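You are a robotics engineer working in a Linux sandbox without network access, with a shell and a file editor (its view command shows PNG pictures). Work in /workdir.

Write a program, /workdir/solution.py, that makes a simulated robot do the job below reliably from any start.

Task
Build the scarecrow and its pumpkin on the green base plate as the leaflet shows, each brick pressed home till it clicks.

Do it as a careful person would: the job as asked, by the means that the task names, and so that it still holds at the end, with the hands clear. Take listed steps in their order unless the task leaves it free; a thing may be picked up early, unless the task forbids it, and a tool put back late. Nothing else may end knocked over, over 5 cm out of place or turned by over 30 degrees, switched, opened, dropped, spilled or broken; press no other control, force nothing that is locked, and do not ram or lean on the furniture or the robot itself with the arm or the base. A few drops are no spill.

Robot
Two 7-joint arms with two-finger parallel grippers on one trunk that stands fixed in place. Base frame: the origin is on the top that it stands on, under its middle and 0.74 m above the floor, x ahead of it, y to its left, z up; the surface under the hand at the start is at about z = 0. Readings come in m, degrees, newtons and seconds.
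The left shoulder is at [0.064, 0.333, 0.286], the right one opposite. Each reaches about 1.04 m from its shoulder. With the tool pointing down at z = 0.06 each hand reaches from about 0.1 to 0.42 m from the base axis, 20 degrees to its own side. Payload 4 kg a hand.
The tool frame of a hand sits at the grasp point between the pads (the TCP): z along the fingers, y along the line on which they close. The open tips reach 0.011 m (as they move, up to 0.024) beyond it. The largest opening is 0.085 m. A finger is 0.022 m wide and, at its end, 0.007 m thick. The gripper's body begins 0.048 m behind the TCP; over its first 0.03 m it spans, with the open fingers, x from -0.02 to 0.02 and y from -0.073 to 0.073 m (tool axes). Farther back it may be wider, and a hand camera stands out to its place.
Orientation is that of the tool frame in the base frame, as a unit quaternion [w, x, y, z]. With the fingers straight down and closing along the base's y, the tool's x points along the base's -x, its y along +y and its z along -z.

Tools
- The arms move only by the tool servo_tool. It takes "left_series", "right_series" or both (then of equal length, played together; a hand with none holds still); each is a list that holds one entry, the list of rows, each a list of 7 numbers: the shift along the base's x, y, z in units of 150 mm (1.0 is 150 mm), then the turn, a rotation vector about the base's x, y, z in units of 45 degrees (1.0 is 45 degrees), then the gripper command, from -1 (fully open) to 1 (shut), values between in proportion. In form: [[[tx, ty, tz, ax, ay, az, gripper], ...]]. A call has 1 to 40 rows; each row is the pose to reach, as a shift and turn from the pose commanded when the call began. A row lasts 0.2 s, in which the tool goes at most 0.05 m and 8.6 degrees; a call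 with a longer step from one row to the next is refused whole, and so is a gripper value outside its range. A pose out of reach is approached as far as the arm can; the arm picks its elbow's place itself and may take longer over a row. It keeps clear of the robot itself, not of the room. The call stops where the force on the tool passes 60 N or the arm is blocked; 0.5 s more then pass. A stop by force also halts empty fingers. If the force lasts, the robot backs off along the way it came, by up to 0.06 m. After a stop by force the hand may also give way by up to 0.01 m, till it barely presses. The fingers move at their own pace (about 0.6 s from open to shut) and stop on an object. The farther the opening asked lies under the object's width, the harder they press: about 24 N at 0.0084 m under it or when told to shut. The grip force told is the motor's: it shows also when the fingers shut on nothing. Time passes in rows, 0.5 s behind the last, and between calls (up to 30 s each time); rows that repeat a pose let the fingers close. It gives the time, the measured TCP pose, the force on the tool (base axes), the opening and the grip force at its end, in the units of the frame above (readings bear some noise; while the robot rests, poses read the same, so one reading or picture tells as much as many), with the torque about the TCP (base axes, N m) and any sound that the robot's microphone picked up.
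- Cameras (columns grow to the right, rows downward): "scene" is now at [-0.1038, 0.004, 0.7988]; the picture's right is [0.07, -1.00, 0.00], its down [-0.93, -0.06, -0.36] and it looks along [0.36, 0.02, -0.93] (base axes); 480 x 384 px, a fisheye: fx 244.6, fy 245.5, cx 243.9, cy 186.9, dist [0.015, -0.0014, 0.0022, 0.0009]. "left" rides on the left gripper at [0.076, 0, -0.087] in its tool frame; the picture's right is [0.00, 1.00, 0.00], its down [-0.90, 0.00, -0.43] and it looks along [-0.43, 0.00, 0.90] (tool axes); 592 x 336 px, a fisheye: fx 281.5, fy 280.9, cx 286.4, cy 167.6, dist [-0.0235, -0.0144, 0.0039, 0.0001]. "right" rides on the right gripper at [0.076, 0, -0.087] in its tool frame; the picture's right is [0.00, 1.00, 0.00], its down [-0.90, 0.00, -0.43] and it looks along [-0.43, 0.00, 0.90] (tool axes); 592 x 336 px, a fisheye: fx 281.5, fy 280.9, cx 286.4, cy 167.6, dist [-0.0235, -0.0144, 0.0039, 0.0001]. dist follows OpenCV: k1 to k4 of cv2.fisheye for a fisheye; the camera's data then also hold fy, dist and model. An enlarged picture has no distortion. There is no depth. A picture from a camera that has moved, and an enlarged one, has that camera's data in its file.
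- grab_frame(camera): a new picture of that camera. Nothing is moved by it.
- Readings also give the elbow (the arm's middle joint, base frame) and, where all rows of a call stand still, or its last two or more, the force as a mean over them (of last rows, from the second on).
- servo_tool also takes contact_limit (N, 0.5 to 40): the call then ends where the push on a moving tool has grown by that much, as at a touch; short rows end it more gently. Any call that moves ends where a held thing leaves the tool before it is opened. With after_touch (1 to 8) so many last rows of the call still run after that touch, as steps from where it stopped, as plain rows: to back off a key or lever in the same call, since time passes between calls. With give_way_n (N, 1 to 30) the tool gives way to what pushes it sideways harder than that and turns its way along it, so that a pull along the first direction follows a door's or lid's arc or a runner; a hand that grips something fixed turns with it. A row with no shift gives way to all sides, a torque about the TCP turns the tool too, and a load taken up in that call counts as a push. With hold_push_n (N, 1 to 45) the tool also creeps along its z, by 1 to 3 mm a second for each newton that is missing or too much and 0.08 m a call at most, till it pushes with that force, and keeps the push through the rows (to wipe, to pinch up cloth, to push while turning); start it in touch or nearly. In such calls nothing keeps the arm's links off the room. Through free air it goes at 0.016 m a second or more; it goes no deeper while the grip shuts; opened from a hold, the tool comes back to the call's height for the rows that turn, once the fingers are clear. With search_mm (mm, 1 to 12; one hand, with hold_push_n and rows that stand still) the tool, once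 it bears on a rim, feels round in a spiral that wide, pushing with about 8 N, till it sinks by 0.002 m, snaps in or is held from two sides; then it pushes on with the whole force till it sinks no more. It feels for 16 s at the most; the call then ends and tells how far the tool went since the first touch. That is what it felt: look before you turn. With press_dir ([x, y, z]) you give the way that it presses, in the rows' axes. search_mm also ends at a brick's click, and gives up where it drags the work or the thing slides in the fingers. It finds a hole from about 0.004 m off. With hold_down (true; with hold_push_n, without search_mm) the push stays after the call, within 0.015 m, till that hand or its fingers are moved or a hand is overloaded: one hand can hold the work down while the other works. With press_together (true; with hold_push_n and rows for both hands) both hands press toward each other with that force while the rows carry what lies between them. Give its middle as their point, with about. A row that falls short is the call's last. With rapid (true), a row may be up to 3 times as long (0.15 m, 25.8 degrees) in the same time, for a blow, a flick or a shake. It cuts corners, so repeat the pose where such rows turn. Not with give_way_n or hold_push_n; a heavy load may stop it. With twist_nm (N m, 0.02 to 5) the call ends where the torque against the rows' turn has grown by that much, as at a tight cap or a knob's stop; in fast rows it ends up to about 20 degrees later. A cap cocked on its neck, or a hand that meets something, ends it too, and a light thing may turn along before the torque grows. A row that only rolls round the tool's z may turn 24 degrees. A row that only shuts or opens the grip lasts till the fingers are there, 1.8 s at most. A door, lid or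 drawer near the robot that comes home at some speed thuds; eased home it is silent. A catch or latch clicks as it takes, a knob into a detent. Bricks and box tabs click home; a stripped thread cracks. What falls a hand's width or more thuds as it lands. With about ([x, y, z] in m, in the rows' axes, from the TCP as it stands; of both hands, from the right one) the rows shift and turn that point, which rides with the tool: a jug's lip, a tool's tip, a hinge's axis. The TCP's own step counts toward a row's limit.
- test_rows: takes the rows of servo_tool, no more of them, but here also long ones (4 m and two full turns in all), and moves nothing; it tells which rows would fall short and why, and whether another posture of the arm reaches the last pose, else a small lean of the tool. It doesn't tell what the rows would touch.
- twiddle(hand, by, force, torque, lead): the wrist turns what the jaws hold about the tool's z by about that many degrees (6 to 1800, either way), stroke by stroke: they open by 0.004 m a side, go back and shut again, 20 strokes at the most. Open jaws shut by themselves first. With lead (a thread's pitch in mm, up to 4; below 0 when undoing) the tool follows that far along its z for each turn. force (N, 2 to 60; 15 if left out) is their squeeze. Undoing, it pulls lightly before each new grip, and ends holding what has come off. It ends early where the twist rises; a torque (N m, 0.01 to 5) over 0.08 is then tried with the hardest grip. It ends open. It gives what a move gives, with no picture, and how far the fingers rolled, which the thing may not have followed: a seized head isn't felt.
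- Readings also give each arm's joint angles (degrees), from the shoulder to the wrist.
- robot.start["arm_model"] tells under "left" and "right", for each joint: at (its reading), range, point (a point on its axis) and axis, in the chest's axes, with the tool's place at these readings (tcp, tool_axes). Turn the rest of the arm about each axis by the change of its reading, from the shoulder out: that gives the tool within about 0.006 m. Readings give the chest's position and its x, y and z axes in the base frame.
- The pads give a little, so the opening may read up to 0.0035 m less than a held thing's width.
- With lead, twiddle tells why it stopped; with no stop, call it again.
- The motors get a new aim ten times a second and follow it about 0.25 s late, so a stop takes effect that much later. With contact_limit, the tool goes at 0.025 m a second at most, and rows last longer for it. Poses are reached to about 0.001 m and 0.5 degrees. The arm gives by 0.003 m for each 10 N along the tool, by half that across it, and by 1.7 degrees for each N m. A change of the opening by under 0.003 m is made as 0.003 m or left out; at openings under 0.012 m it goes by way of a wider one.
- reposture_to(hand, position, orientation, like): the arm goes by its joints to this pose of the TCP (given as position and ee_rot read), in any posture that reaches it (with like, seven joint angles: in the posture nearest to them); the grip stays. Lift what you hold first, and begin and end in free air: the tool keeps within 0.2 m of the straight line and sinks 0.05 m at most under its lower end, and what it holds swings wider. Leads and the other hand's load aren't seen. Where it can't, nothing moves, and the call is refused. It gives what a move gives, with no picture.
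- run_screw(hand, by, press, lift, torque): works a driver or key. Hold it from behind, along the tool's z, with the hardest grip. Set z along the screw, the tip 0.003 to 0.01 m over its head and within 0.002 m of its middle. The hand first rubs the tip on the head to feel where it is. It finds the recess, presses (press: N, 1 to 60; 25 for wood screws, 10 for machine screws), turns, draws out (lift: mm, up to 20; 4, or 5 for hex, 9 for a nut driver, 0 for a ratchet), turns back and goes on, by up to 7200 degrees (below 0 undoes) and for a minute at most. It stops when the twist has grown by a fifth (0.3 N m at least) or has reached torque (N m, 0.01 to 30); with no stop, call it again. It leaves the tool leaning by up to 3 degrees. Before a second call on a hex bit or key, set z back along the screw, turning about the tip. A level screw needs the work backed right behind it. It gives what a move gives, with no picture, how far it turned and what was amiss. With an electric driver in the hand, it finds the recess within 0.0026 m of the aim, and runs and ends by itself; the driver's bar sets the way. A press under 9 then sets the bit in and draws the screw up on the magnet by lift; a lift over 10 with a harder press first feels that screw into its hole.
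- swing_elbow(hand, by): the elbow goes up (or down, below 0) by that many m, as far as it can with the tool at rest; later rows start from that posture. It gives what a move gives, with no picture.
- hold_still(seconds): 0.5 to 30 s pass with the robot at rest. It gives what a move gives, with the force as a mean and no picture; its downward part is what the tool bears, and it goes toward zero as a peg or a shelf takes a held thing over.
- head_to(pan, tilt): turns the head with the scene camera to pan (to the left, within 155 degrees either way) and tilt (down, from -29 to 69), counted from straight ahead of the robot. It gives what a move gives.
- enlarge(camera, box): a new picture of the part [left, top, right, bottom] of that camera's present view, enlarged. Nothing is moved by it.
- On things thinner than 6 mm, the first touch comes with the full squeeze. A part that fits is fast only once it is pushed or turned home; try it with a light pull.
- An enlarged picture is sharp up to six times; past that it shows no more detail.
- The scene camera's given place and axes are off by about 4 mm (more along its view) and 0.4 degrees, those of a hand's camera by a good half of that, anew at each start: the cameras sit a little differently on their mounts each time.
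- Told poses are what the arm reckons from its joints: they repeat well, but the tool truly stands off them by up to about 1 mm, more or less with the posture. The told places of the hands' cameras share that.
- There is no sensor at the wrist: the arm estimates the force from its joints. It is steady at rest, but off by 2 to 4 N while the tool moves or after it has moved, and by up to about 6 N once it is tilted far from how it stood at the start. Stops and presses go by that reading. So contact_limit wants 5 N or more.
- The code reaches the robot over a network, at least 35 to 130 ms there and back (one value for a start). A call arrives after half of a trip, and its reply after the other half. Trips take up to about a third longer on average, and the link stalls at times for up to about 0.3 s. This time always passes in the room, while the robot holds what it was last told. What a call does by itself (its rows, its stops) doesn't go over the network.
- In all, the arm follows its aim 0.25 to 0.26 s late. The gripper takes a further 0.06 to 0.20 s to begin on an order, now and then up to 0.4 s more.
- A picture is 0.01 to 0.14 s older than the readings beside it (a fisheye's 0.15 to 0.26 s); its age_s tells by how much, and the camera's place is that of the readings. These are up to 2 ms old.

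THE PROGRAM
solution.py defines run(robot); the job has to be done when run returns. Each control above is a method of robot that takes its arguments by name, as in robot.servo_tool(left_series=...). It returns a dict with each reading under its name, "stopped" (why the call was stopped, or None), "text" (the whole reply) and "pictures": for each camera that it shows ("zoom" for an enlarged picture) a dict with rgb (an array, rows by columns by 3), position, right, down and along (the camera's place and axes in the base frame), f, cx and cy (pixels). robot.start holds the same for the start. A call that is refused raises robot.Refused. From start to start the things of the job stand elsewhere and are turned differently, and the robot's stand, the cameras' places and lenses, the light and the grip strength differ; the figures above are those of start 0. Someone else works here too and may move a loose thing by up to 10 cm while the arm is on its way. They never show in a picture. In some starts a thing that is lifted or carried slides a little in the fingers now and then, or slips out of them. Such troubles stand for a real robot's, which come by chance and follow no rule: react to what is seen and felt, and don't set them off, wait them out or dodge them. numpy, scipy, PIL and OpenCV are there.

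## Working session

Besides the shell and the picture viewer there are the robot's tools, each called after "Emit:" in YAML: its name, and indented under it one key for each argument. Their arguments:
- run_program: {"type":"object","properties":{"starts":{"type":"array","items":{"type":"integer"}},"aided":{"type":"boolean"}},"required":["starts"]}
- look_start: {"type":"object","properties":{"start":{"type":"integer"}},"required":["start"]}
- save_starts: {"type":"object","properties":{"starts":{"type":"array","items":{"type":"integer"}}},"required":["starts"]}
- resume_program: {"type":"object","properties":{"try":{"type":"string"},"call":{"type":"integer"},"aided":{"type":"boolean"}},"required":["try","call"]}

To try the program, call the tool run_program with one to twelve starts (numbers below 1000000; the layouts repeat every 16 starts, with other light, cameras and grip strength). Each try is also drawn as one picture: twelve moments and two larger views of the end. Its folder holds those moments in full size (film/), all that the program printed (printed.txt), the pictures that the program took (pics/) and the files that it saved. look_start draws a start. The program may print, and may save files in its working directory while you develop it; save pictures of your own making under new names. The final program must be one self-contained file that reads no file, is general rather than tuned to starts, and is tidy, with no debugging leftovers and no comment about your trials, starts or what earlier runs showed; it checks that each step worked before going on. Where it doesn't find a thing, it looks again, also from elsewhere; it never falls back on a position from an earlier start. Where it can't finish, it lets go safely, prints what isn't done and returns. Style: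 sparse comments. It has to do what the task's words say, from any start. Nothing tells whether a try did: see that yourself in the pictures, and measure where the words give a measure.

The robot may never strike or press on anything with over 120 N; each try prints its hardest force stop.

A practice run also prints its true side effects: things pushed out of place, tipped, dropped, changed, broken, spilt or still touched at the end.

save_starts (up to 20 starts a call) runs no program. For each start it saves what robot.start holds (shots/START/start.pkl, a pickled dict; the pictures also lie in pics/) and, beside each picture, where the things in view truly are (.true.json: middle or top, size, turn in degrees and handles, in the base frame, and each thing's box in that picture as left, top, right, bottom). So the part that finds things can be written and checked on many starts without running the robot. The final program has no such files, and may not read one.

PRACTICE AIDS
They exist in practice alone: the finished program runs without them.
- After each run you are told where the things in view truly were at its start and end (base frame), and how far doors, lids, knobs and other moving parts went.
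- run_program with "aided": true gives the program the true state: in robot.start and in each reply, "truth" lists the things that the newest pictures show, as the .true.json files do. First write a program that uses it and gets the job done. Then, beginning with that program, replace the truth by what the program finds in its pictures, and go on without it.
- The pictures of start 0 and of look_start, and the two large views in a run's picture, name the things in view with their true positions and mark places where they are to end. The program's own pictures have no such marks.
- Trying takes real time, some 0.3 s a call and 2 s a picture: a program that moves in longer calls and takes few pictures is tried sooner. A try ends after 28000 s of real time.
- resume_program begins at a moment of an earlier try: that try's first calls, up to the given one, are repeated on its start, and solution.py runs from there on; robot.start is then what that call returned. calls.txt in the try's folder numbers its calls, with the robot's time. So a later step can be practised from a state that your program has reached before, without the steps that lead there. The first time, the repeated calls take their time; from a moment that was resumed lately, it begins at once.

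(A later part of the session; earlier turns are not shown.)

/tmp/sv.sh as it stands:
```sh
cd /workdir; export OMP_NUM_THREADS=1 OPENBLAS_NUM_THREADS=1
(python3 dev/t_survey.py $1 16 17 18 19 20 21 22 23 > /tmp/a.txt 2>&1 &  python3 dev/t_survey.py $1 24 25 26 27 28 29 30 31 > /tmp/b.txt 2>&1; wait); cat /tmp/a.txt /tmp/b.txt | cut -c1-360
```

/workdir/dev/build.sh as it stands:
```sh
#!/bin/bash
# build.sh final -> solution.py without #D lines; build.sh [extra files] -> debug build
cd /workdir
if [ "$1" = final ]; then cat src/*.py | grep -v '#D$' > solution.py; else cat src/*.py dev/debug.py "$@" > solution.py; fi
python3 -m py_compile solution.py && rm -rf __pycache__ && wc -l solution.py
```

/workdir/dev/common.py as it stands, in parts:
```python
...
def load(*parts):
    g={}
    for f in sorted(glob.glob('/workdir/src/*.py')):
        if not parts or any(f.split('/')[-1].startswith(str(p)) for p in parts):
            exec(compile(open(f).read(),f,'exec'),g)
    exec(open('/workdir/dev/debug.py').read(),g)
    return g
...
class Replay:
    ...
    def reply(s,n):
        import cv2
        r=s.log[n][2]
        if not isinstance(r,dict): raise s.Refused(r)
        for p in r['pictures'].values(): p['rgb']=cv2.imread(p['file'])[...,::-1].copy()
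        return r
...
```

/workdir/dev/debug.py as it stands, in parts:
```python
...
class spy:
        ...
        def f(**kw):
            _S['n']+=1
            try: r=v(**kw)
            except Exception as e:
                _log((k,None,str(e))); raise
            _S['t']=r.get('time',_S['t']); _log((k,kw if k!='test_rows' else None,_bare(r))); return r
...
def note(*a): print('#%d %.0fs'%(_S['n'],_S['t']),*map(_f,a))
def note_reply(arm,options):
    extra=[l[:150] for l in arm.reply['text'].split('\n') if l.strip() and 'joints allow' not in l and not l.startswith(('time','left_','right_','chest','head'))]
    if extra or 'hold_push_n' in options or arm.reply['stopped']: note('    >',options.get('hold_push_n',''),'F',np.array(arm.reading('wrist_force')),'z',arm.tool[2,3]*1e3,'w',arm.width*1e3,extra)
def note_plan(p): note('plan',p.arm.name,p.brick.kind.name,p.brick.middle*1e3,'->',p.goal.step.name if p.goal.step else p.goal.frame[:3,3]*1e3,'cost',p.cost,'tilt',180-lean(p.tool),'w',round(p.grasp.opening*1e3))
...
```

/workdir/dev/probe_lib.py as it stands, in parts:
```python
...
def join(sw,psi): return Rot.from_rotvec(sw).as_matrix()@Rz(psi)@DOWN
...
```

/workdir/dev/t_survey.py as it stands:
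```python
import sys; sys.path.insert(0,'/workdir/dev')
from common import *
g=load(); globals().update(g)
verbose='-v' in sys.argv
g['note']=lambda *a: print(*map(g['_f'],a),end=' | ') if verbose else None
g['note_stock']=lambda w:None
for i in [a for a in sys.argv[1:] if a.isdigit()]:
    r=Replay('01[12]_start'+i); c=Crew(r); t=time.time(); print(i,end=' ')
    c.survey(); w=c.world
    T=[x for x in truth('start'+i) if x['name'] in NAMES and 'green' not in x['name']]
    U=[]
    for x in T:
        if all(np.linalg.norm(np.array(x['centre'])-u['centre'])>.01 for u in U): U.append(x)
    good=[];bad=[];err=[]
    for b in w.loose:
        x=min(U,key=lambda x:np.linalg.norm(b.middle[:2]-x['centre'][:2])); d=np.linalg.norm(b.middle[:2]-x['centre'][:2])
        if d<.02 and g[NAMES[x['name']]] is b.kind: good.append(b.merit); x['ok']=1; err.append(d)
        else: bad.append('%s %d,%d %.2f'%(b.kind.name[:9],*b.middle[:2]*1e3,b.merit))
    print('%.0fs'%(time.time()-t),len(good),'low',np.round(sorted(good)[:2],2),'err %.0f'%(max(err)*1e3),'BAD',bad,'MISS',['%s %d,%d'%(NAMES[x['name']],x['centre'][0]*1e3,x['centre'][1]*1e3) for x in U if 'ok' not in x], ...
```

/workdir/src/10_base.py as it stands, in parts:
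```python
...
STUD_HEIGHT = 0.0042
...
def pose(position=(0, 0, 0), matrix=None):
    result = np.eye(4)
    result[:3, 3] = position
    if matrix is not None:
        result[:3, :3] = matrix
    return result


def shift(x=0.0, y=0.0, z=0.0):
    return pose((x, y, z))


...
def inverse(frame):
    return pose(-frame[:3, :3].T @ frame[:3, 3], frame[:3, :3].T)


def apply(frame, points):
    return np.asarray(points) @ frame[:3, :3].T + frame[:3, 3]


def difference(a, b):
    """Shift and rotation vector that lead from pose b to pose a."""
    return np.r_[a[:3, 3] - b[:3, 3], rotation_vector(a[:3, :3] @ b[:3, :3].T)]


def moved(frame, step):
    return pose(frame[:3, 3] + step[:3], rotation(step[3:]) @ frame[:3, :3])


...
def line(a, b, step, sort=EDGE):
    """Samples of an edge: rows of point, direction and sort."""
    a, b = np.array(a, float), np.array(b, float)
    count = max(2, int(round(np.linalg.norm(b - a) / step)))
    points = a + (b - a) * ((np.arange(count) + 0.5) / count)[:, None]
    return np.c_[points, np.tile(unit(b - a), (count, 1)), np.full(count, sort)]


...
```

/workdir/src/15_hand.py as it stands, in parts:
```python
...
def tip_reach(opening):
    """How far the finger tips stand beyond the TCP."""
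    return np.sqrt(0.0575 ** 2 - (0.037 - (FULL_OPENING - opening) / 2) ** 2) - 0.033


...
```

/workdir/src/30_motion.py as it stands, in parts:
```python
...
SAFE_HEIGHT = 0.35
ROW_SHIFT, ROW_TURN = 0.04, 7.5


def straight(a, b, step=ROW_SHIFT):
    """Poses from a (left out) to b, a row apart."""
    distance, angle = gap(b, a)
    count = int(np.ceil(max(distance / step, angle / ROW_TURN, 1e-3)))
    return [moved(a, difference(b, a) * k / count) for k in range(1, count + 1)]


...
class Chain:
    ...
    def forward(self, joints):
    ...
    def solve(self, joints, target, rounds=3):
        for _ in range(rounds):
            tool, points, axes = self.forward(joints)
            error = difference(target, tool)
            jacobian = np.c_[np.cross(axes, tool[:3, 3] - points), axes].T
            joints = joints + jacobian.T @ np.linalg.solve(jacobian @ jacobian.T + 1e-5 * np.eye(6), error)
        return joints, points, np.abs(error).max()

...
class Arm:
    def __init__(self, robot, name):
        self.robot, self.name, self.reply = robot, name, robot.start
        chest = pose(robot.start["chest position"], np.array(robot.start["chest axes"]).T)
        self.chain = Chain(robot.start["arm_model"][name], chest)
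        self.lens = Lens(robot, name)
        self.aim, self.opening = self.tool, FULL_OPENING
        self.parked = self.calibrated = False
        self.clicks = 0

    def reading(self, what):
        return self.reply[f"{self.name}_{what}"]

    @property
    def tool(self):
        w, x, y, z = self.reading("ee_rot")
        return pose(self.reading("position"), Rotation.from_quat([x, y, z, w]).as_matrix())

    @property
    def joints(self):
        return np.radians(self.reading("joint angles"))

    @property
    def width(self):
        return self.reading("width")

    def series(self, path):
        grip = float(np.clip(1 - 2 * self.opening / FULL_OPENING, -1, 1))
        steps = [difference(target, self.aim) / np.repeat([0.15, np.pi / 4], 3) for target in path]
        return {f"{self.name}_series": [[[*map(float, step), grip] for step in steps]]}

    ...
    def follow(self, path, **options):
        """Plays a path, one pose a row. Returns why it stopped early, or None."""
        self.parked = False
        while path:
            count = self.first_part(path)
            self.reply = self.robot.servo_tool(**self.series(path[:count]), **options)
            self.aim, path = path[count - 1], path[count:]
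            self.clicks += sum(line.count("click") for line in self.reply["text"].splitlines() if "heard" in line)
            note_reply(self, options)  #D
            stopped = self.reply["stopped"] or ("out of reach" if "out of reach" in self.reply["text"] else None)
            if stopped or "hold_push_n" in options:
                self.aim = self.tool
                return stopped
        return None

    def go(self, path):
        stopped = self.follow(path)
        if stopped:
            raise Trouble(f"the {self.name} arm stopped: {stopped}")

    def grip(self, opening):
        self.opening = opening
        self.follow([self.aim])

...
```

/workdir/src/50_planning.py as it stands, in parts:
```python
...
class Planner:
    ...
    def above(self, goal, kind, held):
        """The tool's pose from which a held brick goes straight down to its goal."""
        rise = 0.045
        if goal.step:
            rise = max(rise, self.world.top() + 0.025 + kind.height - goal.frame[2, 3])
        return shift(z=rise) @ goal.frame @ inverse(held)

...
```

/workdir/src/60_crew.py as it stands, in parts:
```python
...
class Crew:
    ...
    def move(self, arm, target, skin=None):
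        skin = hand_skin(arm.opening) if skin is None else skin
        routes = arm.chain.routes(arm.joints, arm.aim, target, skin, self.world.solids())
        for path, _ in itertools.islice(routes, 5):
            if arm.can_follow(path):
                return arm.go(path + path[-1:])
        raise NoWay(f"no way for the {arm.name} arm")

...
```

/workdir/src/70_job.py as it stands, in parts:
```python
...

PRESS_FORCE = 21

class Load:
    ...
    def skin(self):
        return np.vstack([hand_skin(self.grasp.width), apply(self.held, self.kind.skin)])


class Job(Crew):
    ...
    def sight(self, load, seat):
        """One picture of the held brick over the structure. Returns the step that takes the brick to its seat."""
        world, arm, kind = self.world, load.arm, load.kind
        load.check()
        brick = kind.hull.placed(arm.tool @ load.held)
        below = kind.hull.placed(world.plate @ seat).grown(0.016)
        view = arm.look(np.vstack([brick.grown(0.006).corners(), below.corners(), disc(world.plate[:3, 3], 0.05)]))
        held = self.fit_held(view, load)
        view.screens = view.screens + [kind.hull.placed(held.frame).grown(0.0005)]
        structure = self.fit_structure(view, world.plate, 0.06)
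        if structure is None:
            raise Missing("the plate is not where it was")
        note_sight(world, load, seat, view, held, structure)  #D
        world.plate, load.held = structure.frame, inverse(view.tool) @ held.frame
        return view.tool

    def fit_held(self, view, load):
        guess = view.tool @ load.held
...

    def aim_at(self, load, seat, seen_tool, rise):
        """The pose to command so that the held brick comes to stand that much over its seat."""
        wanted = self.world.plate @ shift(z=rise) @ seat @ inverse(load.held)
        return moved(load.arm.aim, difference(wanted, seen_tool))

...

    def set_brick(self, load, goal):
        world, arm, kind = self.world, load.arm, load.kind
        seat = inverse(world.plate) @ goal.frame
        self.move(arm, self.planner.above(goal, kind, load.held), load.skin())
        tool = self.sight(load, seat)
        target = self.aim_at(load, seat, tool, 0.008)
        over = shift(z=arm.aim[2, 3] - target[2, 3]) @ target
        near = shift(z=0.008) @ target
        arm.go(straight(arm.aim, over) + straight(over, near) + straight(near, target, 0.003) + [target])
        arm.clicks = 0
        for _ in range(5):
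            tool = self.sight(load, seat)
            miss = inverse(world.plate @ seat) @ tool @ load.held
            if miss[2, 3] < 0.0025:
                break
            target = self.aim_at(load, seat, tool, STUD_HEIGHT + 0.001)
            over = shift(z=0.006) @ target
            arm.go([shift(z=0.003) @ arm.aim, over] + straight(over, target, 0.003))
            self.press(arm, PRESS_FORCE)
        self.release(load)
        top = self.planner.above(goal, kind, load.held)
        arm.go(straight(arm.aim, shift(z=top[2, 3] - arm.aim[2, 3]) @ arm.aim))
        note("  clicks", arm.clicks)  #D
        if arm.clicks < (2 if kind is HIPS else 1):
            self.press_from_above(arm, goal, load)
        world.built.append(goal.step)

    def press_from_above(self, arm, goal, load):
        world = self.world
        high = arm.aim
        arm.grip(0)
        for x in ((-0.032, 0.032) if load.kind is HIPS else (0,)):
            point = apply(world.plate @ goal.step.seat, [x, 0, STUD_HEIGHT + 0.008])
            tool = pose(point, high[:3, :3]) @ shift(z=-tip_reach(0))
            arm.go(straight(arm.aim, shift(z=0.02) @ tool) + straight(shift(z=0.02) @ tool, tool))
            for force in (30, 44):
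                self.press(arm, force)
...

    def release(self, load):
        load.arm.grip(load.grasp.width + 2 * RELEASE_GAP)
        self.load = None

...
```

```bash
cd /workdir && export OMP_NUM_THREADS=1 OPENBLAS_NUM_THREADS=1 && cat > /tmp/an.py <<'E'
import sys; sys.path.insert(0,'/workdir/dev')
from common import *
g=load(); globals().update(g); np.set_printoptions(suppress=True,precision=2,linewidth=200)
D=pickle.load(open('runs/015_start0/stiff.pkl','rb'))
k=np.repeat([1e3,57.3],3); base=None
for tag,h,aim,tool,q,F,T in D:
    if tag=='free': base=aim
    print(tag,h[0],'cmd',(aim-base)[:3,3]*1e3,'err',difference(tool,aim)*k,'F',F,T if tag=='press' else '')
E
python3 /tmp/an.py | head -52 | sed 's/  */ /g'
```

```text
free l cmd [0. 0. 0.] err [ 0.3 1. 0.4 0.11 -0.23 0. ] F [-0.3 0.1 -0.8] 
step l cmd [0.3 0. 0. ] err [ 0. 0.9 0.8 0.11 -0.23 0. ] F [-0.3 0.1 -0.8] 
step l cmd [0.6 0. 0. ] err [-0.4 0.9 0.7 0.11 -0.23 0. ] F [-0.2 0. -0.8] 
step l cmd [0.9 0. 0. ] err [ 0.2 1. 0.6 0.11 -0.23 0. ] F [-0.5 0.4 0.1] 
step l cmd [1.2 0. 0. ] err [-0.1 1. 0.7 0.11 -0.23 0. ] F [-0.5 0.5 0. ] 
step l cmd [0.9 0. 0. ] err [ 0.1 1. 0.7 0.11 -0.23 0. ] F [-0.4 0.4 0. ] 
step l cmd [0.6 0. 0. ] err [ 0.5 1. 0.7 0.11 -0.23 0. ] F [-0.5 0.5 0.1] 
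step l cmd [0.3 0. 0. ] err [ 0.1 0.8 0.9 0.11 -0.23 0. ] F [-0.6 0.9 0.5] 
step l cmd [0. 0. 0.] err [ 0.5 0.8 0.9 0.11 -0.23 0. ] F [-0.6 0.9 0.5] 
step l cmd [0. 0.5 0. ] err [ 0.5 0.3 0.8 0.11 -0.23 0. ] F [-0.6 0.9 0.4] 
step l cmd [0. 1. 0.] err [ 0.5 -0.2 0.8 0.11 -0.23 0. ] F [-0.6 0.9 0.4] 
step l cmd [0. 0.5 0. ] err [ 0.5 0.3 0.8 0.11 -0.23 0. ] F [-0.5 0.9 0.4] 
step l cmd [0. 0. 0.] err [ 0.5 0.8 0.8 0.11 -0.23 0. ] F [-0.5 0.9 0.5] 
wait l cmd [0. 0. 0.] err [ 0.5 0.8 0.8 0.11 -0.23 0. ] F [-0.5 0.9 0.5] 
hop l cmd [0. 0. 0.] err [ 0.6 0.7 0.5 0.11 -0.23 0. ] F [ 0.3 -0.2 -0.4] 
hop l cmd [0.5 0. 0. ] err [ 0.3 0.3 0.5 0.11 -0.23 0. ] F [0.7 0.1 0.4] 
hop l cmd [1. 0. 0.] err [-0.3 0.2 -0.6 0.23 -0.23 0. ] F [-0.4 0.8 -0.9] 
hop l cmd [1. 0.5 0. ] err [ 0.2 0.2 0.4 0.23 -0.23 0. ] F [-0.4 -0.1 0.4] 
hop l cmd [1. 1. 0.] err [ 0.2 0.6 0. 0.23 -0.23 0. ] F [-0.2 -0.2 -0.9] 
hop l cmd [0.5 1. 0. ] err [-0.2 0.4 0.4 0.11 -0.23 0. ] F [ 1. 0.1 -1. ] 
hop l cmd [0. 1. 0.] err [ 0.3 0.3 0.1 0.23 -0.23 0. ] F [0.2 0.8 0.2] 
hop l cmd [0. 0.5 0. ] err [ 0.3 0.4 0.2 0.11 -0.23 0. ] F [ 0.3 -0.5 -0.9] 
hop l cmd [0. 0. 0.] err [ 0.5 0. 0.3 0.11 -0.23 0. ] F [ 0.3 -0.2 0.4] 
low l cmd [ 0. 0. -24.76] err [ 0.6 0.7 -0.14 0.23 -0.23 0. ] F [-0.9 0.8 -0.2] 
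press l cmd [ 0. 0. -30.76] err [ 0.4 0.7 3.66 0.11 -0.11 0. ] F [-1.2 2.7 5.8] [-0.08 0.09 0.35]
press l cmd [ 0. 0. -34.76] err [ 0.4 0.7 7.66 0.11 -0.11 0. ] F [-2.8 5. 13.3] [-0.03 0.14 0.36]
press l cmd [ 0. 0. -38.76] err [ 0.4 0.7 11.66 0.11 -0.11 0. ] F [-4.3 7.4 20.7] [0.02 0.2 0.34]
press l cmd [ 3. 0. -38.76] err [-2.5 0.6 11.66 0.34 0.11 0. ] F [-8.7 9.1 22.2] [0.06 0.16 0.41]
press l cmd [ -3. 0. -38.76] err [ 3.3 0.7 11.66 0. -0.34 0. ] F [-0.1 7.1 19.8] [0.02 0.22 0.28]
press l cmd [ 0. 0. -38.76] err [ 0.4 0.7 11.66 0.11 -0.11 0. ] F [-4.3 7.4 20.8] [0.02 0.2 0.36]
press l cmd [ 0. 3. -38.76] err [ 0.4 -2.2 11.66 -0.23 -0.11 -0. ] F [-3.7 4.4 19.7] [-0.03 0.22 0.38]
press l cmd [ 0. -3. -38.76] err [ 0.4 3.5 11.66 0.46 0. 0. ] F [-5.1 11.9 22.3] [0.11 0.17 0.32]
press l cmd [ 0. 0. -38.76] err [ 0.4 0.7 11.66 0.11 -0.11 0. ] F [-4.4 7.5 20.9] [0.03 0.2 0.36]
press l cmd [ 0. 0. -42.76] err [ 0.4 0.7 15.66 0.11 -0.11 0. ] F [-5.8 9.6 28.2] [0.08 0.25 0.37]
press l cmd [ 0. 0. -32.76] err [ 0.4 0.7 5.66 0.11 -0.11 0. ] F [-2.3 4.6 11.6] [-0.04 0.14 0.35]
press l cmd [ 0. 0. -20.76] err [ 0.3 0.3 -0.14 0.11 -0.23 0. ] F [ 1.4 0.6 -0.7] [-0.22 0.2 0. ]
free l cmd [0. 0. 0.] err [-0.9 -0.1 -0.1 0.41 0.08 0.32] F [ 0.3 0.7 -0.7] 
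low l cmd [ 0. 0. -24.76] err [-0.3 -0.2 -0.44 0.41 0.08 0.32] F [-0.1 -0.7 0.5] 
press l cmd [ 0. 0. -30.76] err [ 0. -0.4 3.66 0.24 0.08 0.32] F [-2.2 0.9 10.9] [-0.01 -0.08 0.27]
press l cmd [ 0. 0. -34.76] err [ 0. -0.4 7.66 0.16 -0. 0.32] F [-3.7 2. 21.7] [ 0. -0.05 0.27]
press l cmd [ 0. 0. -38.76] err [ 0. -0.4 11.66 0.16 -0. 0.32] F [-4.7 2.7 29.8] [ 0.01 -0.03 0.27]
press l cmd [ 3. 0. -38.76] err [-2.9 -0.4 11.66 0.08 0.41 0.32] F [-10.2 0.9 33.6] [-0.02 0.09 0.35]
press l cmd [ -3. 0. -38.76] err [ 2.8 -0.4 11.66 0.08 -0.41 0.32] F [ 0. 5.2 31.7] [ 0.07 -0.11 0.2 ]
press l cmd [ 0. 0. -38.76] err [ 0. -0.4 11.66 0.16 -0. 0.32] F [-4.9 3. 32.6] [ 0.03 -0.02 0.27]
press l cmd [ 0. 3. -38.76] err [ 0. -3.3 11.66 0.08 -0.08 0.32] F [-6.3 -3.3 31.7] [0.03 0.03 0.37]
press l cmd [ 0. -3. -38.76] err [ 0. 2.6 11.66 0.32 -0. 0.32] F [-3.9 9.2 33.5] [ 0.02 -0.05 0.2 ]
press l cmd [ 0. 0. -38.76] err [ 0. -0.4 11.66 0.16 -0. 0.32] F [-5.1 2.9 32.6] [ 0. -0.01 0.28]
press l cmd [ 0. 0. -42.76] err [ 0. -0.4 15.66 0.16 -0. 0.32] F [-6.1 3.7 40.6] [0.03 0.01 0.27]
press l cmd [ 0. 0. -32.76] err [ 0. -0.4 5.66 0.16 -0. 0.32] F [-3. 1.3 16.4] [-0.02 -0.05 0.26]
press l cmd [ 0. 0. -20.76] err [-0.2 0. -0.44 0.41 0.08 0.32] F [-0.9 -0.9 -0.4] [ 0.1 -0.05 -0.03]
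free r cmd [0. 0. 0.] err [ 0.2 -1.2 -0.2 0.34 0.11 0. ] F [-1.1 2.1 -0.8] 
step r cmd [0.3 0. 0. ] err [-0.2 -1.2 -0.4 0.34 0. 0. ] F [-0.9 2.3 -0.6] Exception ignored on flushing sys.stdout:
BrokenPipeError: [Errno 32] Broken pipe
```

```bash
cd /workdir && export OMP_NUM_THREADS=1 OPENBLAS_NUM_THREADS=1 && cat > /tmp/an.py <<'E'
import sys; sys.path.insert(0,'/workdir/dev')
from common import *
g=load(); globals().update(g); np.set_printoptions(suppress=True,precision=2,linewidth=200)
D=pickle.load(open('runs/015_start0/stiff.pkl','rb'))
r=Replay('015_start0'); A={h:Arm(r,h) for h in('left','right')}
rows=[]
for tag,h,aim,tool,q,F,T in D:
    if tag=='press' and F[2]>4:
        t,P,ax=A[h].chain.forward(q); J=np.c_[np.cross(ax,t[:3,3]-P),ax].T
        rows.append((J,difference(tool,aim),np.r_[F,T]))
def res(x):
    K=np.exp(x[[0,0,0,0,1,1,1]]) if len(x)==2 else np.exp(x)
    return np.ravel([(np.linalg.solve(J/K@J.T,d)-W)[:3] for J,d,W in rows])
for x0 in (np.log([500,200]),np.log([500]*4+[200]*3)):
    s=least_squares(res,x0); print(np.exp(s.x),'rms',np.sqrt((s.fun**2).reshape(-1,3).mean(0)))
s=least_squares(res,np.log([500,200])); K=np.exp(s.x[[0,0,0,0,1,1,1]])
for J,d,W in rows[2::11]:
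    print('pred',np.linalg.solve(J/K@J.T,d),'meas',W,' give per 20N',(J/K@J.T@[0,0,20,0,0,0])*np.repeat([1e3,57.3],3))
E
python3 /tmp/an.py
```

```text
[294.76   0.  ] rms [2.96 5.02 5.85]
[1.78e+01 2.84e+02 4.65e+13 5.48e+01 5.74e+01 1.42e+01 1.46e-05] rms [2.09 2.69 5.84]
pred [-2.8   3.98 11.01 -1.24 -0.86 -0.  ] meas [-4.3   7.4  20.7   0.02  0.2   0.34]  give per 20N [11717177.31  5445469.39     9541.45  1009988.47 -2168658.31 -2506969.94]
pred [-1.34 -0.9  35.32  0.27 -0.42 -0.  ] meas [-4.7   2.7  29.8   0.01 -0.03  0.27]  give per 20N [-33268738.52  28031593.77     51587.28   5189463.01   6159562.51   -333693.89]
pred [-3.33 -9.37 29.06  2.83 -1.02 -0.  ] meas [-6.1  -3.4  30.9  -0.22 -0.09  0.05]  give per 20N [ 1.43e+08  1.75e+08  1.49e+06  3.24e+07 -2.64e+07 -1.14e+07]
```

```bash
cd /workdir && export OMP_NUM_THREADS=1 OPENBLAS_NUM_THREADS=1 && cat >> /tmp/an.py <<'E'
print('--- joint space: torque vs joint error')
G=[rows[0:11],rows[11:22],rows[22:33]]
tq=[];dq=[]
for R in G:
    for J,d,W in R[1:]:
        tq.append(J.T@(W-R[0][2])); dq.append(np.linalg.pinv(J)@(d-R[0][1]))
tq,dq=np.array(tq),np.array(dq)
print('k per joint',(tq*dq).sum(0)/(dq*dq).sum(0),'corr',[round(np.corrcoef(tq[:,j],dq[:,j])[0,1],2) for j in range(7)])
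print('--- cartesian K (N/mm) per place, and the tool-axes rotation')
for R in G:
    Dd=np.array([np.r_[d[:3]*1e3,1] for J,d,W in R]); F=np.array([W[:3] for J,d,W in R])
    K=np.linalg.lstsq(Dd,F,rcond=None)[0][:3].T; C=np.linalg.inv(K); print(K.ravel(),'give dir',C[:,2]/C[2,2],'mm/N',C[2,2].round(2))
    J=R[0][0]
    for k in ([1]*7,[1,1,1,1,4,4,4],[1,1,1,1,2,2,2]):
        M=(J*k@J.T); c=M[:3,2]; Kk=np.linalg.inv(M)[:3,:3]; c2=np.linalg.inv(Kk)[:,2]
        print('   ',k[-1],'free rot',c/c[2],'%.2f'%c[2],' fixed rot',c2/c2[2],'%.2f'%c2[2])
E
python3 /tmp/an.py | tail -16
```

```text
pred [-3.33 -9.37 29.06  2.83 -1.02 -0.  ] meas [-6.1  -3.4  30.9  -0.22 -0.09  0.05]  give per 20N [ 1.43e+08  1.75e+08  1.49e+06  3.24e+07 -2.64e+07 -1.14e+07]
--- joint space: torque vs joint error
k per joint [ 52.2  258.95 210.13  55.29 137.59  58.97   6.31] corr [np.float64(0.19), np.float64(0.64), np.float64(0.71), np.float64(0.69), np.float64(0.88), np.float64(0.36), np.float64(0.38)]
--- cartesian K (N/mm) per place, and the tool-axes rotation
[ 1.49 -0.25 -0.38 -0.37  1.31  0.59 -0.42  0.46  1.8 ] give dir [ 0.19 -0.4   1.  ] mm/N 0.65
    1 free rot [ 0.43 -0.64  1.  ] 0.32  fixed rot [-0.08  0.14  1.  ] 0.14
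    4 free rot [ 0.43 -0.64  1.  ] 0.32  fixed rot [0.   0.01 1.  ] 0.23
    2 free rot [ 0.43 -0.64  1.  ] 0.32  fixed rot [-0.03  0.06  1.  ] 0.18
[ 1.79  0.41 -0.33  0.75  2.12  0.24 -0.34  0.31  2.55] give dir [ 0.23 -0.2   1.  ] mm/N 0.41
    1 free rot [ 1.03 -0.8   1.  ] 0.10  fixed rot [-0.42  0.25  1.  ] 0.05
    4 free rot [ 1.01 -0.79  1.  ] 0.10  fixed rot [-0.13  0.02  1.  ] 0.07
    2 free rot [ 1.02 -0.79  1.  ] 0.10  fixed rot [-0.25  0.11  1.  ] 0.06
[ 1.83 -0.5  -0.35 -0.21  1.89 -0.33 -0.36 -0.36  2.58] give dir [0.25 0.2  1.  ] mm/N 0.41
    1 free rot [0.87 0.85 1.  ] 0.12  fixed rot [-0.33 -0.24  1.  ] 0.06
    4 free rot [0.88 0.86 1.  ] 0.12  fixed rot [-0.09  0.    1.  ] 0.09
    2 free rot [0.87 0.85 1.  ] 0.12  fixed rot [-0.19 -0.09  1.  ] 0.07
```

```bash
cd /workdir && export OMP_NUM_THREADS=1 OPENBLAS_NUM_THREADS=1 && python3 - <<'E'
s=open('/tmp/an.py').read()
s=s[:s.index('def res')]+'''
G=[rows[0:11],rows[11:22],rows[22:33]]
def stiff(J,x,m):
    x=np.exp(x)
    kq=x[2:] if len(x)==9 else x[[2,2,2,2,3,3,3]]
    return np.diag(np.repeat(x[:2],3))+np.linalg.inv(J/kq@J.T)
def res(x,m):
    out=[]
    for R in G:
        e=np.array([stiff(J,x,m)@d-W for J,d,W in R]); out.append((e-e.mean(0))*[1,1,1,3,3,3])
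    return np.ravel(out)
for x0 in (np.log([700,15,100,30]),np.log([700,15]+[100]*4+[30]*3)):
    s=least_squares(res,x0,args=(0,)); print(np.exp(s.x),'rms',np.sqrt((s.fun**2).reshape(-1,6).mean(0)))
    for R in G:
        K=stiff(R[0][0],s.x,0); C=np.linalg.inv(K); print('  ',K[:3,:3].ravel()/1e3,'give/20N',C[:,2]*20*np.repeat([1e3,57.3],3))
'''
open('/tmp/an2.py','w').write(s)
E
python3 /tmp/an2.py
```

```text
[1520.23   49.34  100.13    0.  ] rms [1.09 1.37 0.98 0.67 0.47 0.12]
   [ 2.29 -0.73 -0.06 -0.73  2.85  0.09 -0.06  0.09  1.84] give/20N [ 0.08 -0.12 10.91  0.07  0.04  0.  ]
   [ 2.43 -0.18 -0.06 -0.18  2.38  0.07 -0.06  0.07  2.56] give/20N [ 0.07 -0.09  7.84  0.06  0.05  0.  ]
   [ 2.36  0.26 -0.07  0.26  2.38 -0.09 -0.07 -0.09  2.36] give/20N [ 0.09  0.15  8.49 -0.06  0.05  0.  ]
[  1436.43      0.79     58.26    112.92 714283.58      0.        3.53     11.12      0.  ] rms [0.78 1.07 0.9  0.54 0.38 0.12]
   [ 1.7  -0.07 -0.15 -0.07  1.75  0.21 -0.15  0.21  1.83] give/20N [ 0.6  -0.85 11.35  0.39  0.26 -0.  ]
   [ 1.76  0.24 -0.17  0.24  1.9   0.13 -0.17  0.13  2.72] give/20N [ 0.74 -0.45  7.44  0.15  0.11 -0.01]
   [ 1.77 -0.18 -0.17 -0.18  1.8  -0.16 -0.17 -0.16  2.49] give/20N [ 0.75  0.65  8.21 -0.21  0.18  0.  ]
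```

```bash
cd /workdir
python3 - <<'E'
s=open('src/30_motion.py').read()
s=s.replace('''        self.clicks = 0
''','''        self.clicks = self.pops = 0
''')
s=s.replace('''    def series(self''','''    @property
    def force(self):
        return np.array(self.reading("wrist_force"))

    def series(self''')
s=s.replace('''            self.clicks += sum(line.count("click") for line in self.reply["text"].splitlines() if "heard" in line)
''','''            self.clicks += self.reply.get("heard", "").count("click")
            self.pops += self.reply.get("heard", "").count("pop")
''')
s=s.replace('''if stopped or "hold_push_n" in options:''','''if stopped:''')
s=s.replace('''    def grip(self''','''    def settle(self, target):
        """Goes to a pose nearby, making up for the lag that the joints' friction leaves."""
        path = straight(self.aim, moved(self.aim, difference(target, self.tool)), 0.01)
        self.go(path + path[-1:])

    def press(self, most, lowest):
        """Presses straight down, step by step, till a click, a force or a height. Returns whether it clicked."""
        rest, clicks = self.force, self.clicks
        give = Z + OUTWARD_GIVE * (self.aim[:3, 3] - self.chain.shoulder) * [1, 1, 0]
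        curve = []  #D
        for _ in range(40):
            force = self.force - rest
            curve.append((self.tool[:3, 3], force))  #D
            if self.clicks > clicks or force[2] > most or self.tool[2, 3] < lowest:
                break
            step = -0.002 * Z if force[2] < 2 else force * [1, 1, 0] / SIDE_STIFFNESS - 0.002 * give
            self.go([pose(step) @ self.aim] * 2)
        note_curve(curve, self.clicks - clicks)  #D
        return self.clicks > clicks

    def back_off(self, height):
        """Takes the load off a pressing hand and lifts it straight up."""
        free = self.tool
        self.go(straight(self.aim, free, 0.006) + straight(free, shift(z=height) @ free, 0.015))

    def grip(self''')
s=s.replace('''ROW_SHIFT, ROW_TURN = 0.04, 7.5
''','''ROW_SHIFT, ROW_TURN = 0.04, 7.5
SIDE_STIFFNESS = 2000  # N/m
OUTWARD_GIVE = 0.85  # how far a loaded hand gives outward for its way up, per metre of reach
''')
open('src/30_motion.py','w').write(s)

s=open('src/70_job.py').read()
s=s.replace('''Returns the step that takes the brick to its seat."""''','''Returns the tool's pose with the brick seated."""''')
s=s.replace('''        return view.tool

''','''        return moved(arm.tool, difference(world.plate @ seat @ inverse(load.held), view.tool))

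''')
old=s[s.index('    def aim_at(self'):s.index('    def release(self')]
new='''    def set_brick(self, load, goal):
        world, arm, kind = self.world, load.arm, load.kind
        seat = inverse(world.plate) @ goal.frame
        self.move(arm, self.planner.above(goal, kind, load.held), load.skin())
        seated = self.sight(load, seat)
        arm.settle(shift(z=arm.tool[2, 3] - seated[2, 3]) @ seated)
        arm.settle(shift(z=0.012) @ seated)
        seated = self.sight(load, seat)
        for _ in range(4):
            for height in (0.009, 0.007, 0.005):
                arm.settle(shift(z=height) @ seated)
            note("  off", difference(arm.tool, seated) * np.repeat([1e3, 57.3], 3))  #D
            clicked = arm.press(PRESS_FORCE, seated[2, 3] - 0.002)
            seated = self.sight(load, seat)
            if clicked or arm.tool[2, 3] - seated[2, 3] < 0.0033:
                break
            arm.back_off(0.008)
        arm.go(straight(arm.aim, arm.tool, 0.006))
        self.release(load)
        top = self.planner.above(goal, kind, load.held)
        arm.go(straight(arm.aim, shift(z=top[2, 3] - arm.aim[2, 3]) @ arm.aim))
        if not clicked:
            self.press_from_above(arm, goal, load)
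        world.built.append(goal.step)

    def press_from_above(self, arm, goal, load):
        world = self.world
        arm.grip(0)
        point = apply(world.plate @ goal.step.seat, STUD_HEIGHT * Z)
        tool = pose(point, arm.aim[:3, :3]) @ shift(z=-tip_reach(0))
        arm.go(straight(arm.aim, shift(z=0.02) @ tool))
        arm.settle(shift(z=0.008) @ tool)
        arm.press(50, tool[2, 3] - 0.004)
        arm.back_off(0.03)

'''
s=s.replace(old,new).replace("PRESS_FORCE = 21","PRESS_FORCE = 19")
open('src/70_job.py','w').write(s)
s=open('dev/debug.py').read()
s+='''def note_curve(c,clicks):
    p0=c[0][0]; note('  press',' '.join('%.1f:%.0f'%((p0-p)[2]*1e3,f[2]) for p,f in c),'| side',c[-1][1][:2],'moved',(c[-1][0]-p0)[:2]*1e3,'CLICK'*clicks)
'''
s=s.replace("if extra or 'hold_push_n' in options or arm.reply['stopped']: note('    >',options.get('hold_push_n',''),'F'","if [e for e in extra if e!='heard: click']: note('    >','F'")
open('dev/debug.py','w').write(s)
E
cat > dev/show.sh <<'E'
#!/bin/bash
# show.sh run [egrep pattern]
grep -v -E '^#[0-9]+ [0-9]+s (board|leaflet|bin|facing|plate) ' /workdir/runs/$1*/printed.txt | grep -E "${2:-.}" | sed -E 's/^#([0-9]+) [0-9]+s +/\1 /; s/brick //; s/sight miss//; s/\b0\.([0-9])/.\1/g' | cut -c1-${3:-170}
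E
chmod +x dev/show.sh; dev/build.sh
```

```text
1890 solution.py
```

Emit:
run_program:
  starts: [1,3]

```text
start 1: the program ran to its end; ended at 675 s after 500 calls; force stops 0; side effects: none; picture: runs/016_start1/film.png
truly, at the start (base frame, m): green base plate middle [0.324, -0.221, 0.014], turned -78.0 degrees; brown two-by-three brick middle [0.188, -0.555, 0.012], turned 9.0 degrees; brown two-by-three brick middle [0.254, -0.419, 0.021], turned 176.0 degrees; blue two-by-two brick middle [0.444, 0.049, 0.016], turned -2.0 degrees; blue two-by-two brick middle [0.377, 0.049, 0.021], turned 159.0 degrees; blue two-by-six brick middle [0.436, -0.057, 0.02], turned 43.0 degrees; red two-by-four brick middle [0.311, -0.38, 0.021], turned 87.0 degrees; red two-by-eight brick middle [0.31, -0.048, 0.021], turned 90.0 degrees; yellow two-by-two brick middle [0.466, -0.249, 0.012], turned 46.0 degrees; yellow two-by-two brick middle [0.126, -0.037, 0.012], turned -168.0 degrees; orange round brick middle [0.25, 0.005, 0.021], turned 90.0 degrees; black two-by-four building plate middle [0.364, -0.397, 0.014], turned 79.0 degrees; black two-by-two brick middle [0.187, -0.39, 0.012], turned 135.0 degrees; orange round brick middle [0.186, 0.114, 0.012], turned -149.0 degrees; scarecrow leaflet middle [0.622, -0.313, 0.133], turned -89.0 degrees; brick play board middle [0.325, -0.23, 0.005], turned -90.0 degrees
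truly, at the end (base frame, m): green base plate middle [0.329, -0.218, 0.014], turned -78.0 degrees; brown two-by-three brick middle [0.315, -0.188, 0.027], turned 12.0 degrees; brown two-by-three brick middle [0.328, -0.251, 0.027], turned -168.0 degrees; blue two-by-two brick middle [0.32, -0.252, 0.046], turned 12.0 degrees; blue two-by-two brick middle [0.307, -0.19, 0.046], turned -168.0 degrees; blue two-by-six brick middle [0.314, -0.221, 0.066], turned 102.0 degrees; red two-by-four brick middle [0.314, -0.221, 0.085], turned 102.0 degrees; red two-by-eight brick middle [0.314, -0.221, 0.104], turned 102.0 degrees; yellow two-by-two brick middle [0.324, -0.268, 0.123], turned 12.0 degrees; yellow two-by-two brick middle [0.303, -0.174, 0.123], turned -167.0 degrees; orange round brick middle [0.314, -0.221, 0.123], turned 102.0 degrees; black two-by-four building plate middle [0.314, -0.221, 0.136], turned 102.0 degrees; black two-by-two brick middle [0.314, -0.221, 0.149], turned 102.0 degrees; orange round brick middle [0.361, -0.211, 0.027], turned -78.0 degrees
2 | side [-0.60 1.80] moved [0.70 0.10] CLICK
#407 538s   sight miss [-0.35 -0.12 -0.40 -0.58 0.09 0.10] slid [0.20 0.30] plate [0.80 0.50] sup [0.53 0.74] 0.55 [0.84 0.82]
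#410 544s plan right black 2x4 plate [365 -398 12] -> brim cost 0.07 tilt 0.12 w 47
#416 558s   seen [-0.20 0.23 0.52] z 9.34 lean 0.21 merit 1.94
#416 558s plan right black 2x4 plate [364 -398 13] -> brim cost 0.07 tilt 0.21 w 47
#424 568s   sight miss [-0.63 -1.28 45 -0.26 0.39 -0.40] slid [0.80 0.70] plate [1.70 0.40] sup [0.87 0.60] 0.74 [0.87 0.81]
#427 571s   sight miss [0.37 0.10 12 0.04 -0.31 0.03] slid [0.10 0.10] plate [0.10 0.00] sup [0.88 0.59] 0.74 [0.85 0.86]
#430 574s   off [-0.27 0.79 4.94 -0.29 -0.11 0.03]
#435 579s   press 0.0:0 1.8:2 2.1:6 2.8:11 4.4:10 5.3:11 | side [0.50 0.60] moved [0.30 -0.50] CLICK
#436 579s   sight miss [-0.14 -0.02 -0.26 0.06 -0.28 -0.16] slid [0.10 0.10] plate [0.40 0.20] sup [0.81 0.64] 0.69 [0.80 0.91]
#439 582s plan right black 2x2 brick [189 -392 9.60] -> hat cost 1.36 tilt 25.00 w 47
#445 594s   seen [-2.01 1.15 -0.42] z -0.59 lean 0.57 merit 1.85
#445 594s plan right black 2x2 brick [187 -390 9.18] -> hat cost 1.44 tilt 24.43 w 47
#453 605s   sight miss [0.69 -0.90 46 -0.11 0.28 0.87] slid [0.60 0.40] plate [1.00 0.60] sup [0.71 0.84] 0.57 [0.85 0.86]
#456 608s   sight miss [0.32 0.17 11 -0.05 -0.36 0.11] slid [0.10 0.30] plate [0.30 0.10] sup [0.69 0.81] 0.47 [0.86 0.84]
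#459 611s   off [0.23 -0.08 5.44 0.14 -0.05 -0.32]
#464 616s   press 0.0:0 2.0:1 2.3:6 3.1:8 4.9:9 5.4:13 | side [0.10 -0.10] moved [0.00 0.20] CLICK
#465 616s   sight miss [0.03 0.07 0.03 0.29 -0.06 0.08] slid [0.00 0.10] plate [0.20 0.40] sup [0.58 0.79] 0.38 [0.87 0.83]
#468 621s plan right orange round brick [186 112 9.60] -> pumpkin cost 1.20 tilt 25.00 w 47
#474 633s   seen [1.19 -0.23 0.57] z 0.44 lean 0.47 merit 1.81
#474 633s plan right orange round brick [187 111 10] -> pumpkin cost 1.28 tilt 24.57 w 47
#482 644s   sight miss [-3.76 -1.52 169 0.40 0.60 -2.23] slid [2.80 2.40] plate [1.70 0.40] sup [0.63 0.87] 0.55 [0.74 0.80]
#485 650s   sight miss [-0.33 0.12 11 0.21 -0.09 -0.57] slid [0.30 0.70] plate [1.00 0.60] sup [0.60 0.82] 0.54 [0.62 0.84]
#488 653s   off [-0.15 0.91 5.14 -0.41 0.02 -0.19]
#493 658s   press 0.0:0 2.3:-1 2.9:4 3.1:6 4.0:9 5.9:10 | side [0.50 0.20] moved [-0.20 -0.20] CLICK
#494 658s structure 7 [0.74 0.53] 0.18
#494 658s   sight miss [-1.01 0.03 -0.62 -0.02 0.55 -0.41] slid [0.10 0.10] plate [1.40 0.60] sup [0.57 0.77] 0.52 [0.74 0.53]

start 3: the program crashed; ended at 850 s after 594 calls; force stops 0; side effects: scarecrow is still touched; picture: runs/016_start3/film.png
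truly, at the start (base frame, m): green base plate middle [0.324, 0.092, 0.014], turned -26.0 degrees; brown two-by-three brick middle [0.203, -0.165, 0.017], turned 2.0 degrees; brown two-by-three brick middle [0.094, -0.017, 0.012], turned 57.0 degrees; blue two-by-two brick middle [0.361, 0.338, 0.021], turned -95.0 degrees; blue two-by-two brick middle [0.443, 0.476, 0.017], turned 2.0 degrees; blue two-by-six brick middle [0.28, 0.519, 0.018], turned 132.0 degrees; red two-by-four brick middle [0.441, -0.048, 0.018], turned -62.0 degrees; red two-by-eight brick middle [0.31, 0.352, 0.021], turned 90.0 degrees; yellow two-by-two brick middle [0.441, 0.072, 0.018], turned -114.0 degrees; yellow two-by-two brick middle [0.257, 0.357, 0.021], turned -49.0 degrees; orange round brick middle [0.189, 0.53, 0.012], turned 28.0 degrees; black two-by-four building plate middle [0.339, -0.07, 0.014], turned -102.0 degrees; black two-by-two brick middle [0.168, 0.015, 0.012], turned 42.0 degrees; orange round brick middle [0.155, 0.386, 0.012], turned 88.0 degrees; brick play board middle [0.325, 0.17, 0.005], turned -90.0 degrees; scarecrow leaflet middle [0.592, 0.196, 0.133], turned -89.0 degrees
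truly, at the end (base frame, m): green base plate middle [0.321, 0.093, 0.014], turned -28.0 degrees; brown two-by-three brick middle [0.296, 0.115, 0.027], turned 62.0 degrees; brown two-by-three brick middle [0.353, 0.085, 0.027], turned 62.0 degrees; blue two-by-two brick middle [0.3, 0.122, 0.046], turned -118.0 degrees; blue two-by-two brick middle [0.357, 0.092, 0.046], turned -28.0 degrees; blue two-by-six brick middle [0.328, 0.107, 0.066], turned 152.0 degrees; red two-by-four brick middle [0.328, 0.107, 0.085], turned -28.0 degrees; red two-by-eight brick middle [0.328, 0.107, 0.104], turned 152.0 degrees; yellow two-by-two brick middle [0.287, 0.129, 0.125], turned -118.0 degrees; yellow two-by-two brick middle [0.37, 0.085, 0.125], turned -28.0 degrees; orange round brick middle [0.306, 0.065, 0.039], turned 152.0 degrees; black two-by-four building plate middle [0.328, 0.107, 0.136], turned -28.0 degrees; black two-by-two brick middle [0.328, 0.107, 0.15], turned 62.0 degrees; orange round brick middle [0.328, 0.107, 0.123], turned 62.0 degrees; brick play board middle [0.325, 0.17, 0.005], turned -90.0 degrees; scarecrow leaflet middle [0.592, 0.196, 0.133], turned -89.0 degrees
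lid [0.50 0.80] plate [0.50 0.20] sup [0.88 0.66] 0.86 [0.62 0.65]
#492 707s plan left black 2x2 brick [170 14 9.60] -> hat cost 0.05 tilt 0.00 w 47
#498 714s   seen [-2.70 0.08 -0.29] z -0.33 lean 0.13 merit 1.79
#498 714s plan left black 2x2 brick [168 14 9.31] -> hat cost 0.09 tilt 0.13 w 47
#506 724s structure 1 [0.65 0.57] 0.66
#506 724s   sight miss [-0.47 0.56 45 -0.18 0.16 -0.38] slid [0.20 0.50] plate [0.20 0.20] sup [0.88 0.66] 0.55 [0.65 0.57]
#509 727s structure 1 [0.57 0.63] 0.65
#509 727s   sight miss [0.08 0.39 11 0.63 -0.25 0.09] slid [0.30 0.20] plate [0.50 0.10] sup [0.78 0.67] 0.72 [0.57 0.63]
#512 730s   off [0.08 -0.22 7.66 -0.09 0.21 -0.03]
#517 736s   press 0.0:0 0.0:4 0.1:9 0.1:13 0.1:17 0.2:22 | side [-1.80 0.10] moved [-0.10 -0.10] 
#518 736s structure 1 [0.59 0.62] 0.66
#518 736s   sight miss [0.37 -0.06 7.69 -0.43 0.03 0.09] slid [0.20 0.60] plate [0.30 0.10] sup [0.69 0.65] 0.68 [0.59 0.62]
#522 740s   off [0.52 -0.04 7.89 0.19 0.09 0.21]
#527 746s   press 0.0:0 0.1:4 0.0:8 0.0:13 0.2:17 0.2:20 | side [0.30 -1.30] moved [-0.10 0.00] 
#528 746s structure 1 [0.59 0.60] 0.65
#528 746s   sight miss [0.53 -0.70 7.89 -0.07 0.02 0.13] slid [0.20 0.60] plate [0.30 0.30] sup [0.72 0.67] 0.69 [0.59 0.60]
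#532 751s   off [0.57 -0.24 7.89 -0.33 -0.12 -0.34]
#537 756s   press 0.0:0 0.0:4 0.0:9 0.0:13 0.0:16 0.2:20 | side [-1.10 -1.10] moved [0.10 0.00] 
#538 756s structure 1 [0.57 0.61] 0.65
#538 756s   sight miss [1.38 -0.22 7.99 -0.26 0.19 -0.25] slid [0.20 0.60] plate [0.40 0.20] sup [0.74 0.62] 0.69 [0.57 0.61]
#542 761s   off [0.86 -0.26 7.79 -0.36 -0.13 -0.39]
#547 766s   press 0.0:0 0.0:5 0.0:9 0.0:13 0.0:18 0.0:21 | side [0.60 0.60] moved [-0.20 0.30] 
#548 766s   sight miss [0.42 0.74 7.84 -0.78 -0.75 -0.29] slid [0.00 0.20] plate [0.10 0.30] sup [0.73 0.62] 0.68 [0.63 0.62]
#562 782s   press 0.0:0 1.3:2 1.8:4 2.8:9 4.5:8 5.1:9 7.4:8 7.8:12 | side [1.10 1.50] moved [-0.80 -0.10] CLICK
#570 810s search [349 145 12] []
#576 820s search [224 496 12] ['orange round brick']
#576 820s plan left orange round brick [189 530 8.88] -> pumpkin cost 1.37 tilt 25.76 w 47
#582 829s   seen [-0.24 -0.19 0.13] z -0.89 lean 1.07 merit 1.79
#582 829s plan left orange round brick [189 530 9.00] -> pumpkin cost 1.38 tilt 26.07 w 47
#591 845s   sight miss [0.95 -1.11 170 -0.06 -1.25 -0.24] slid [0.20 1.30] plate [0.40 0.40] sup [0.68 0.81] 0.57 [0.66 0.63]
#594 850s structure 7 [0.77 0.38] 0.18
#594 850s !! the plate is not where it was
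held in trouble
```

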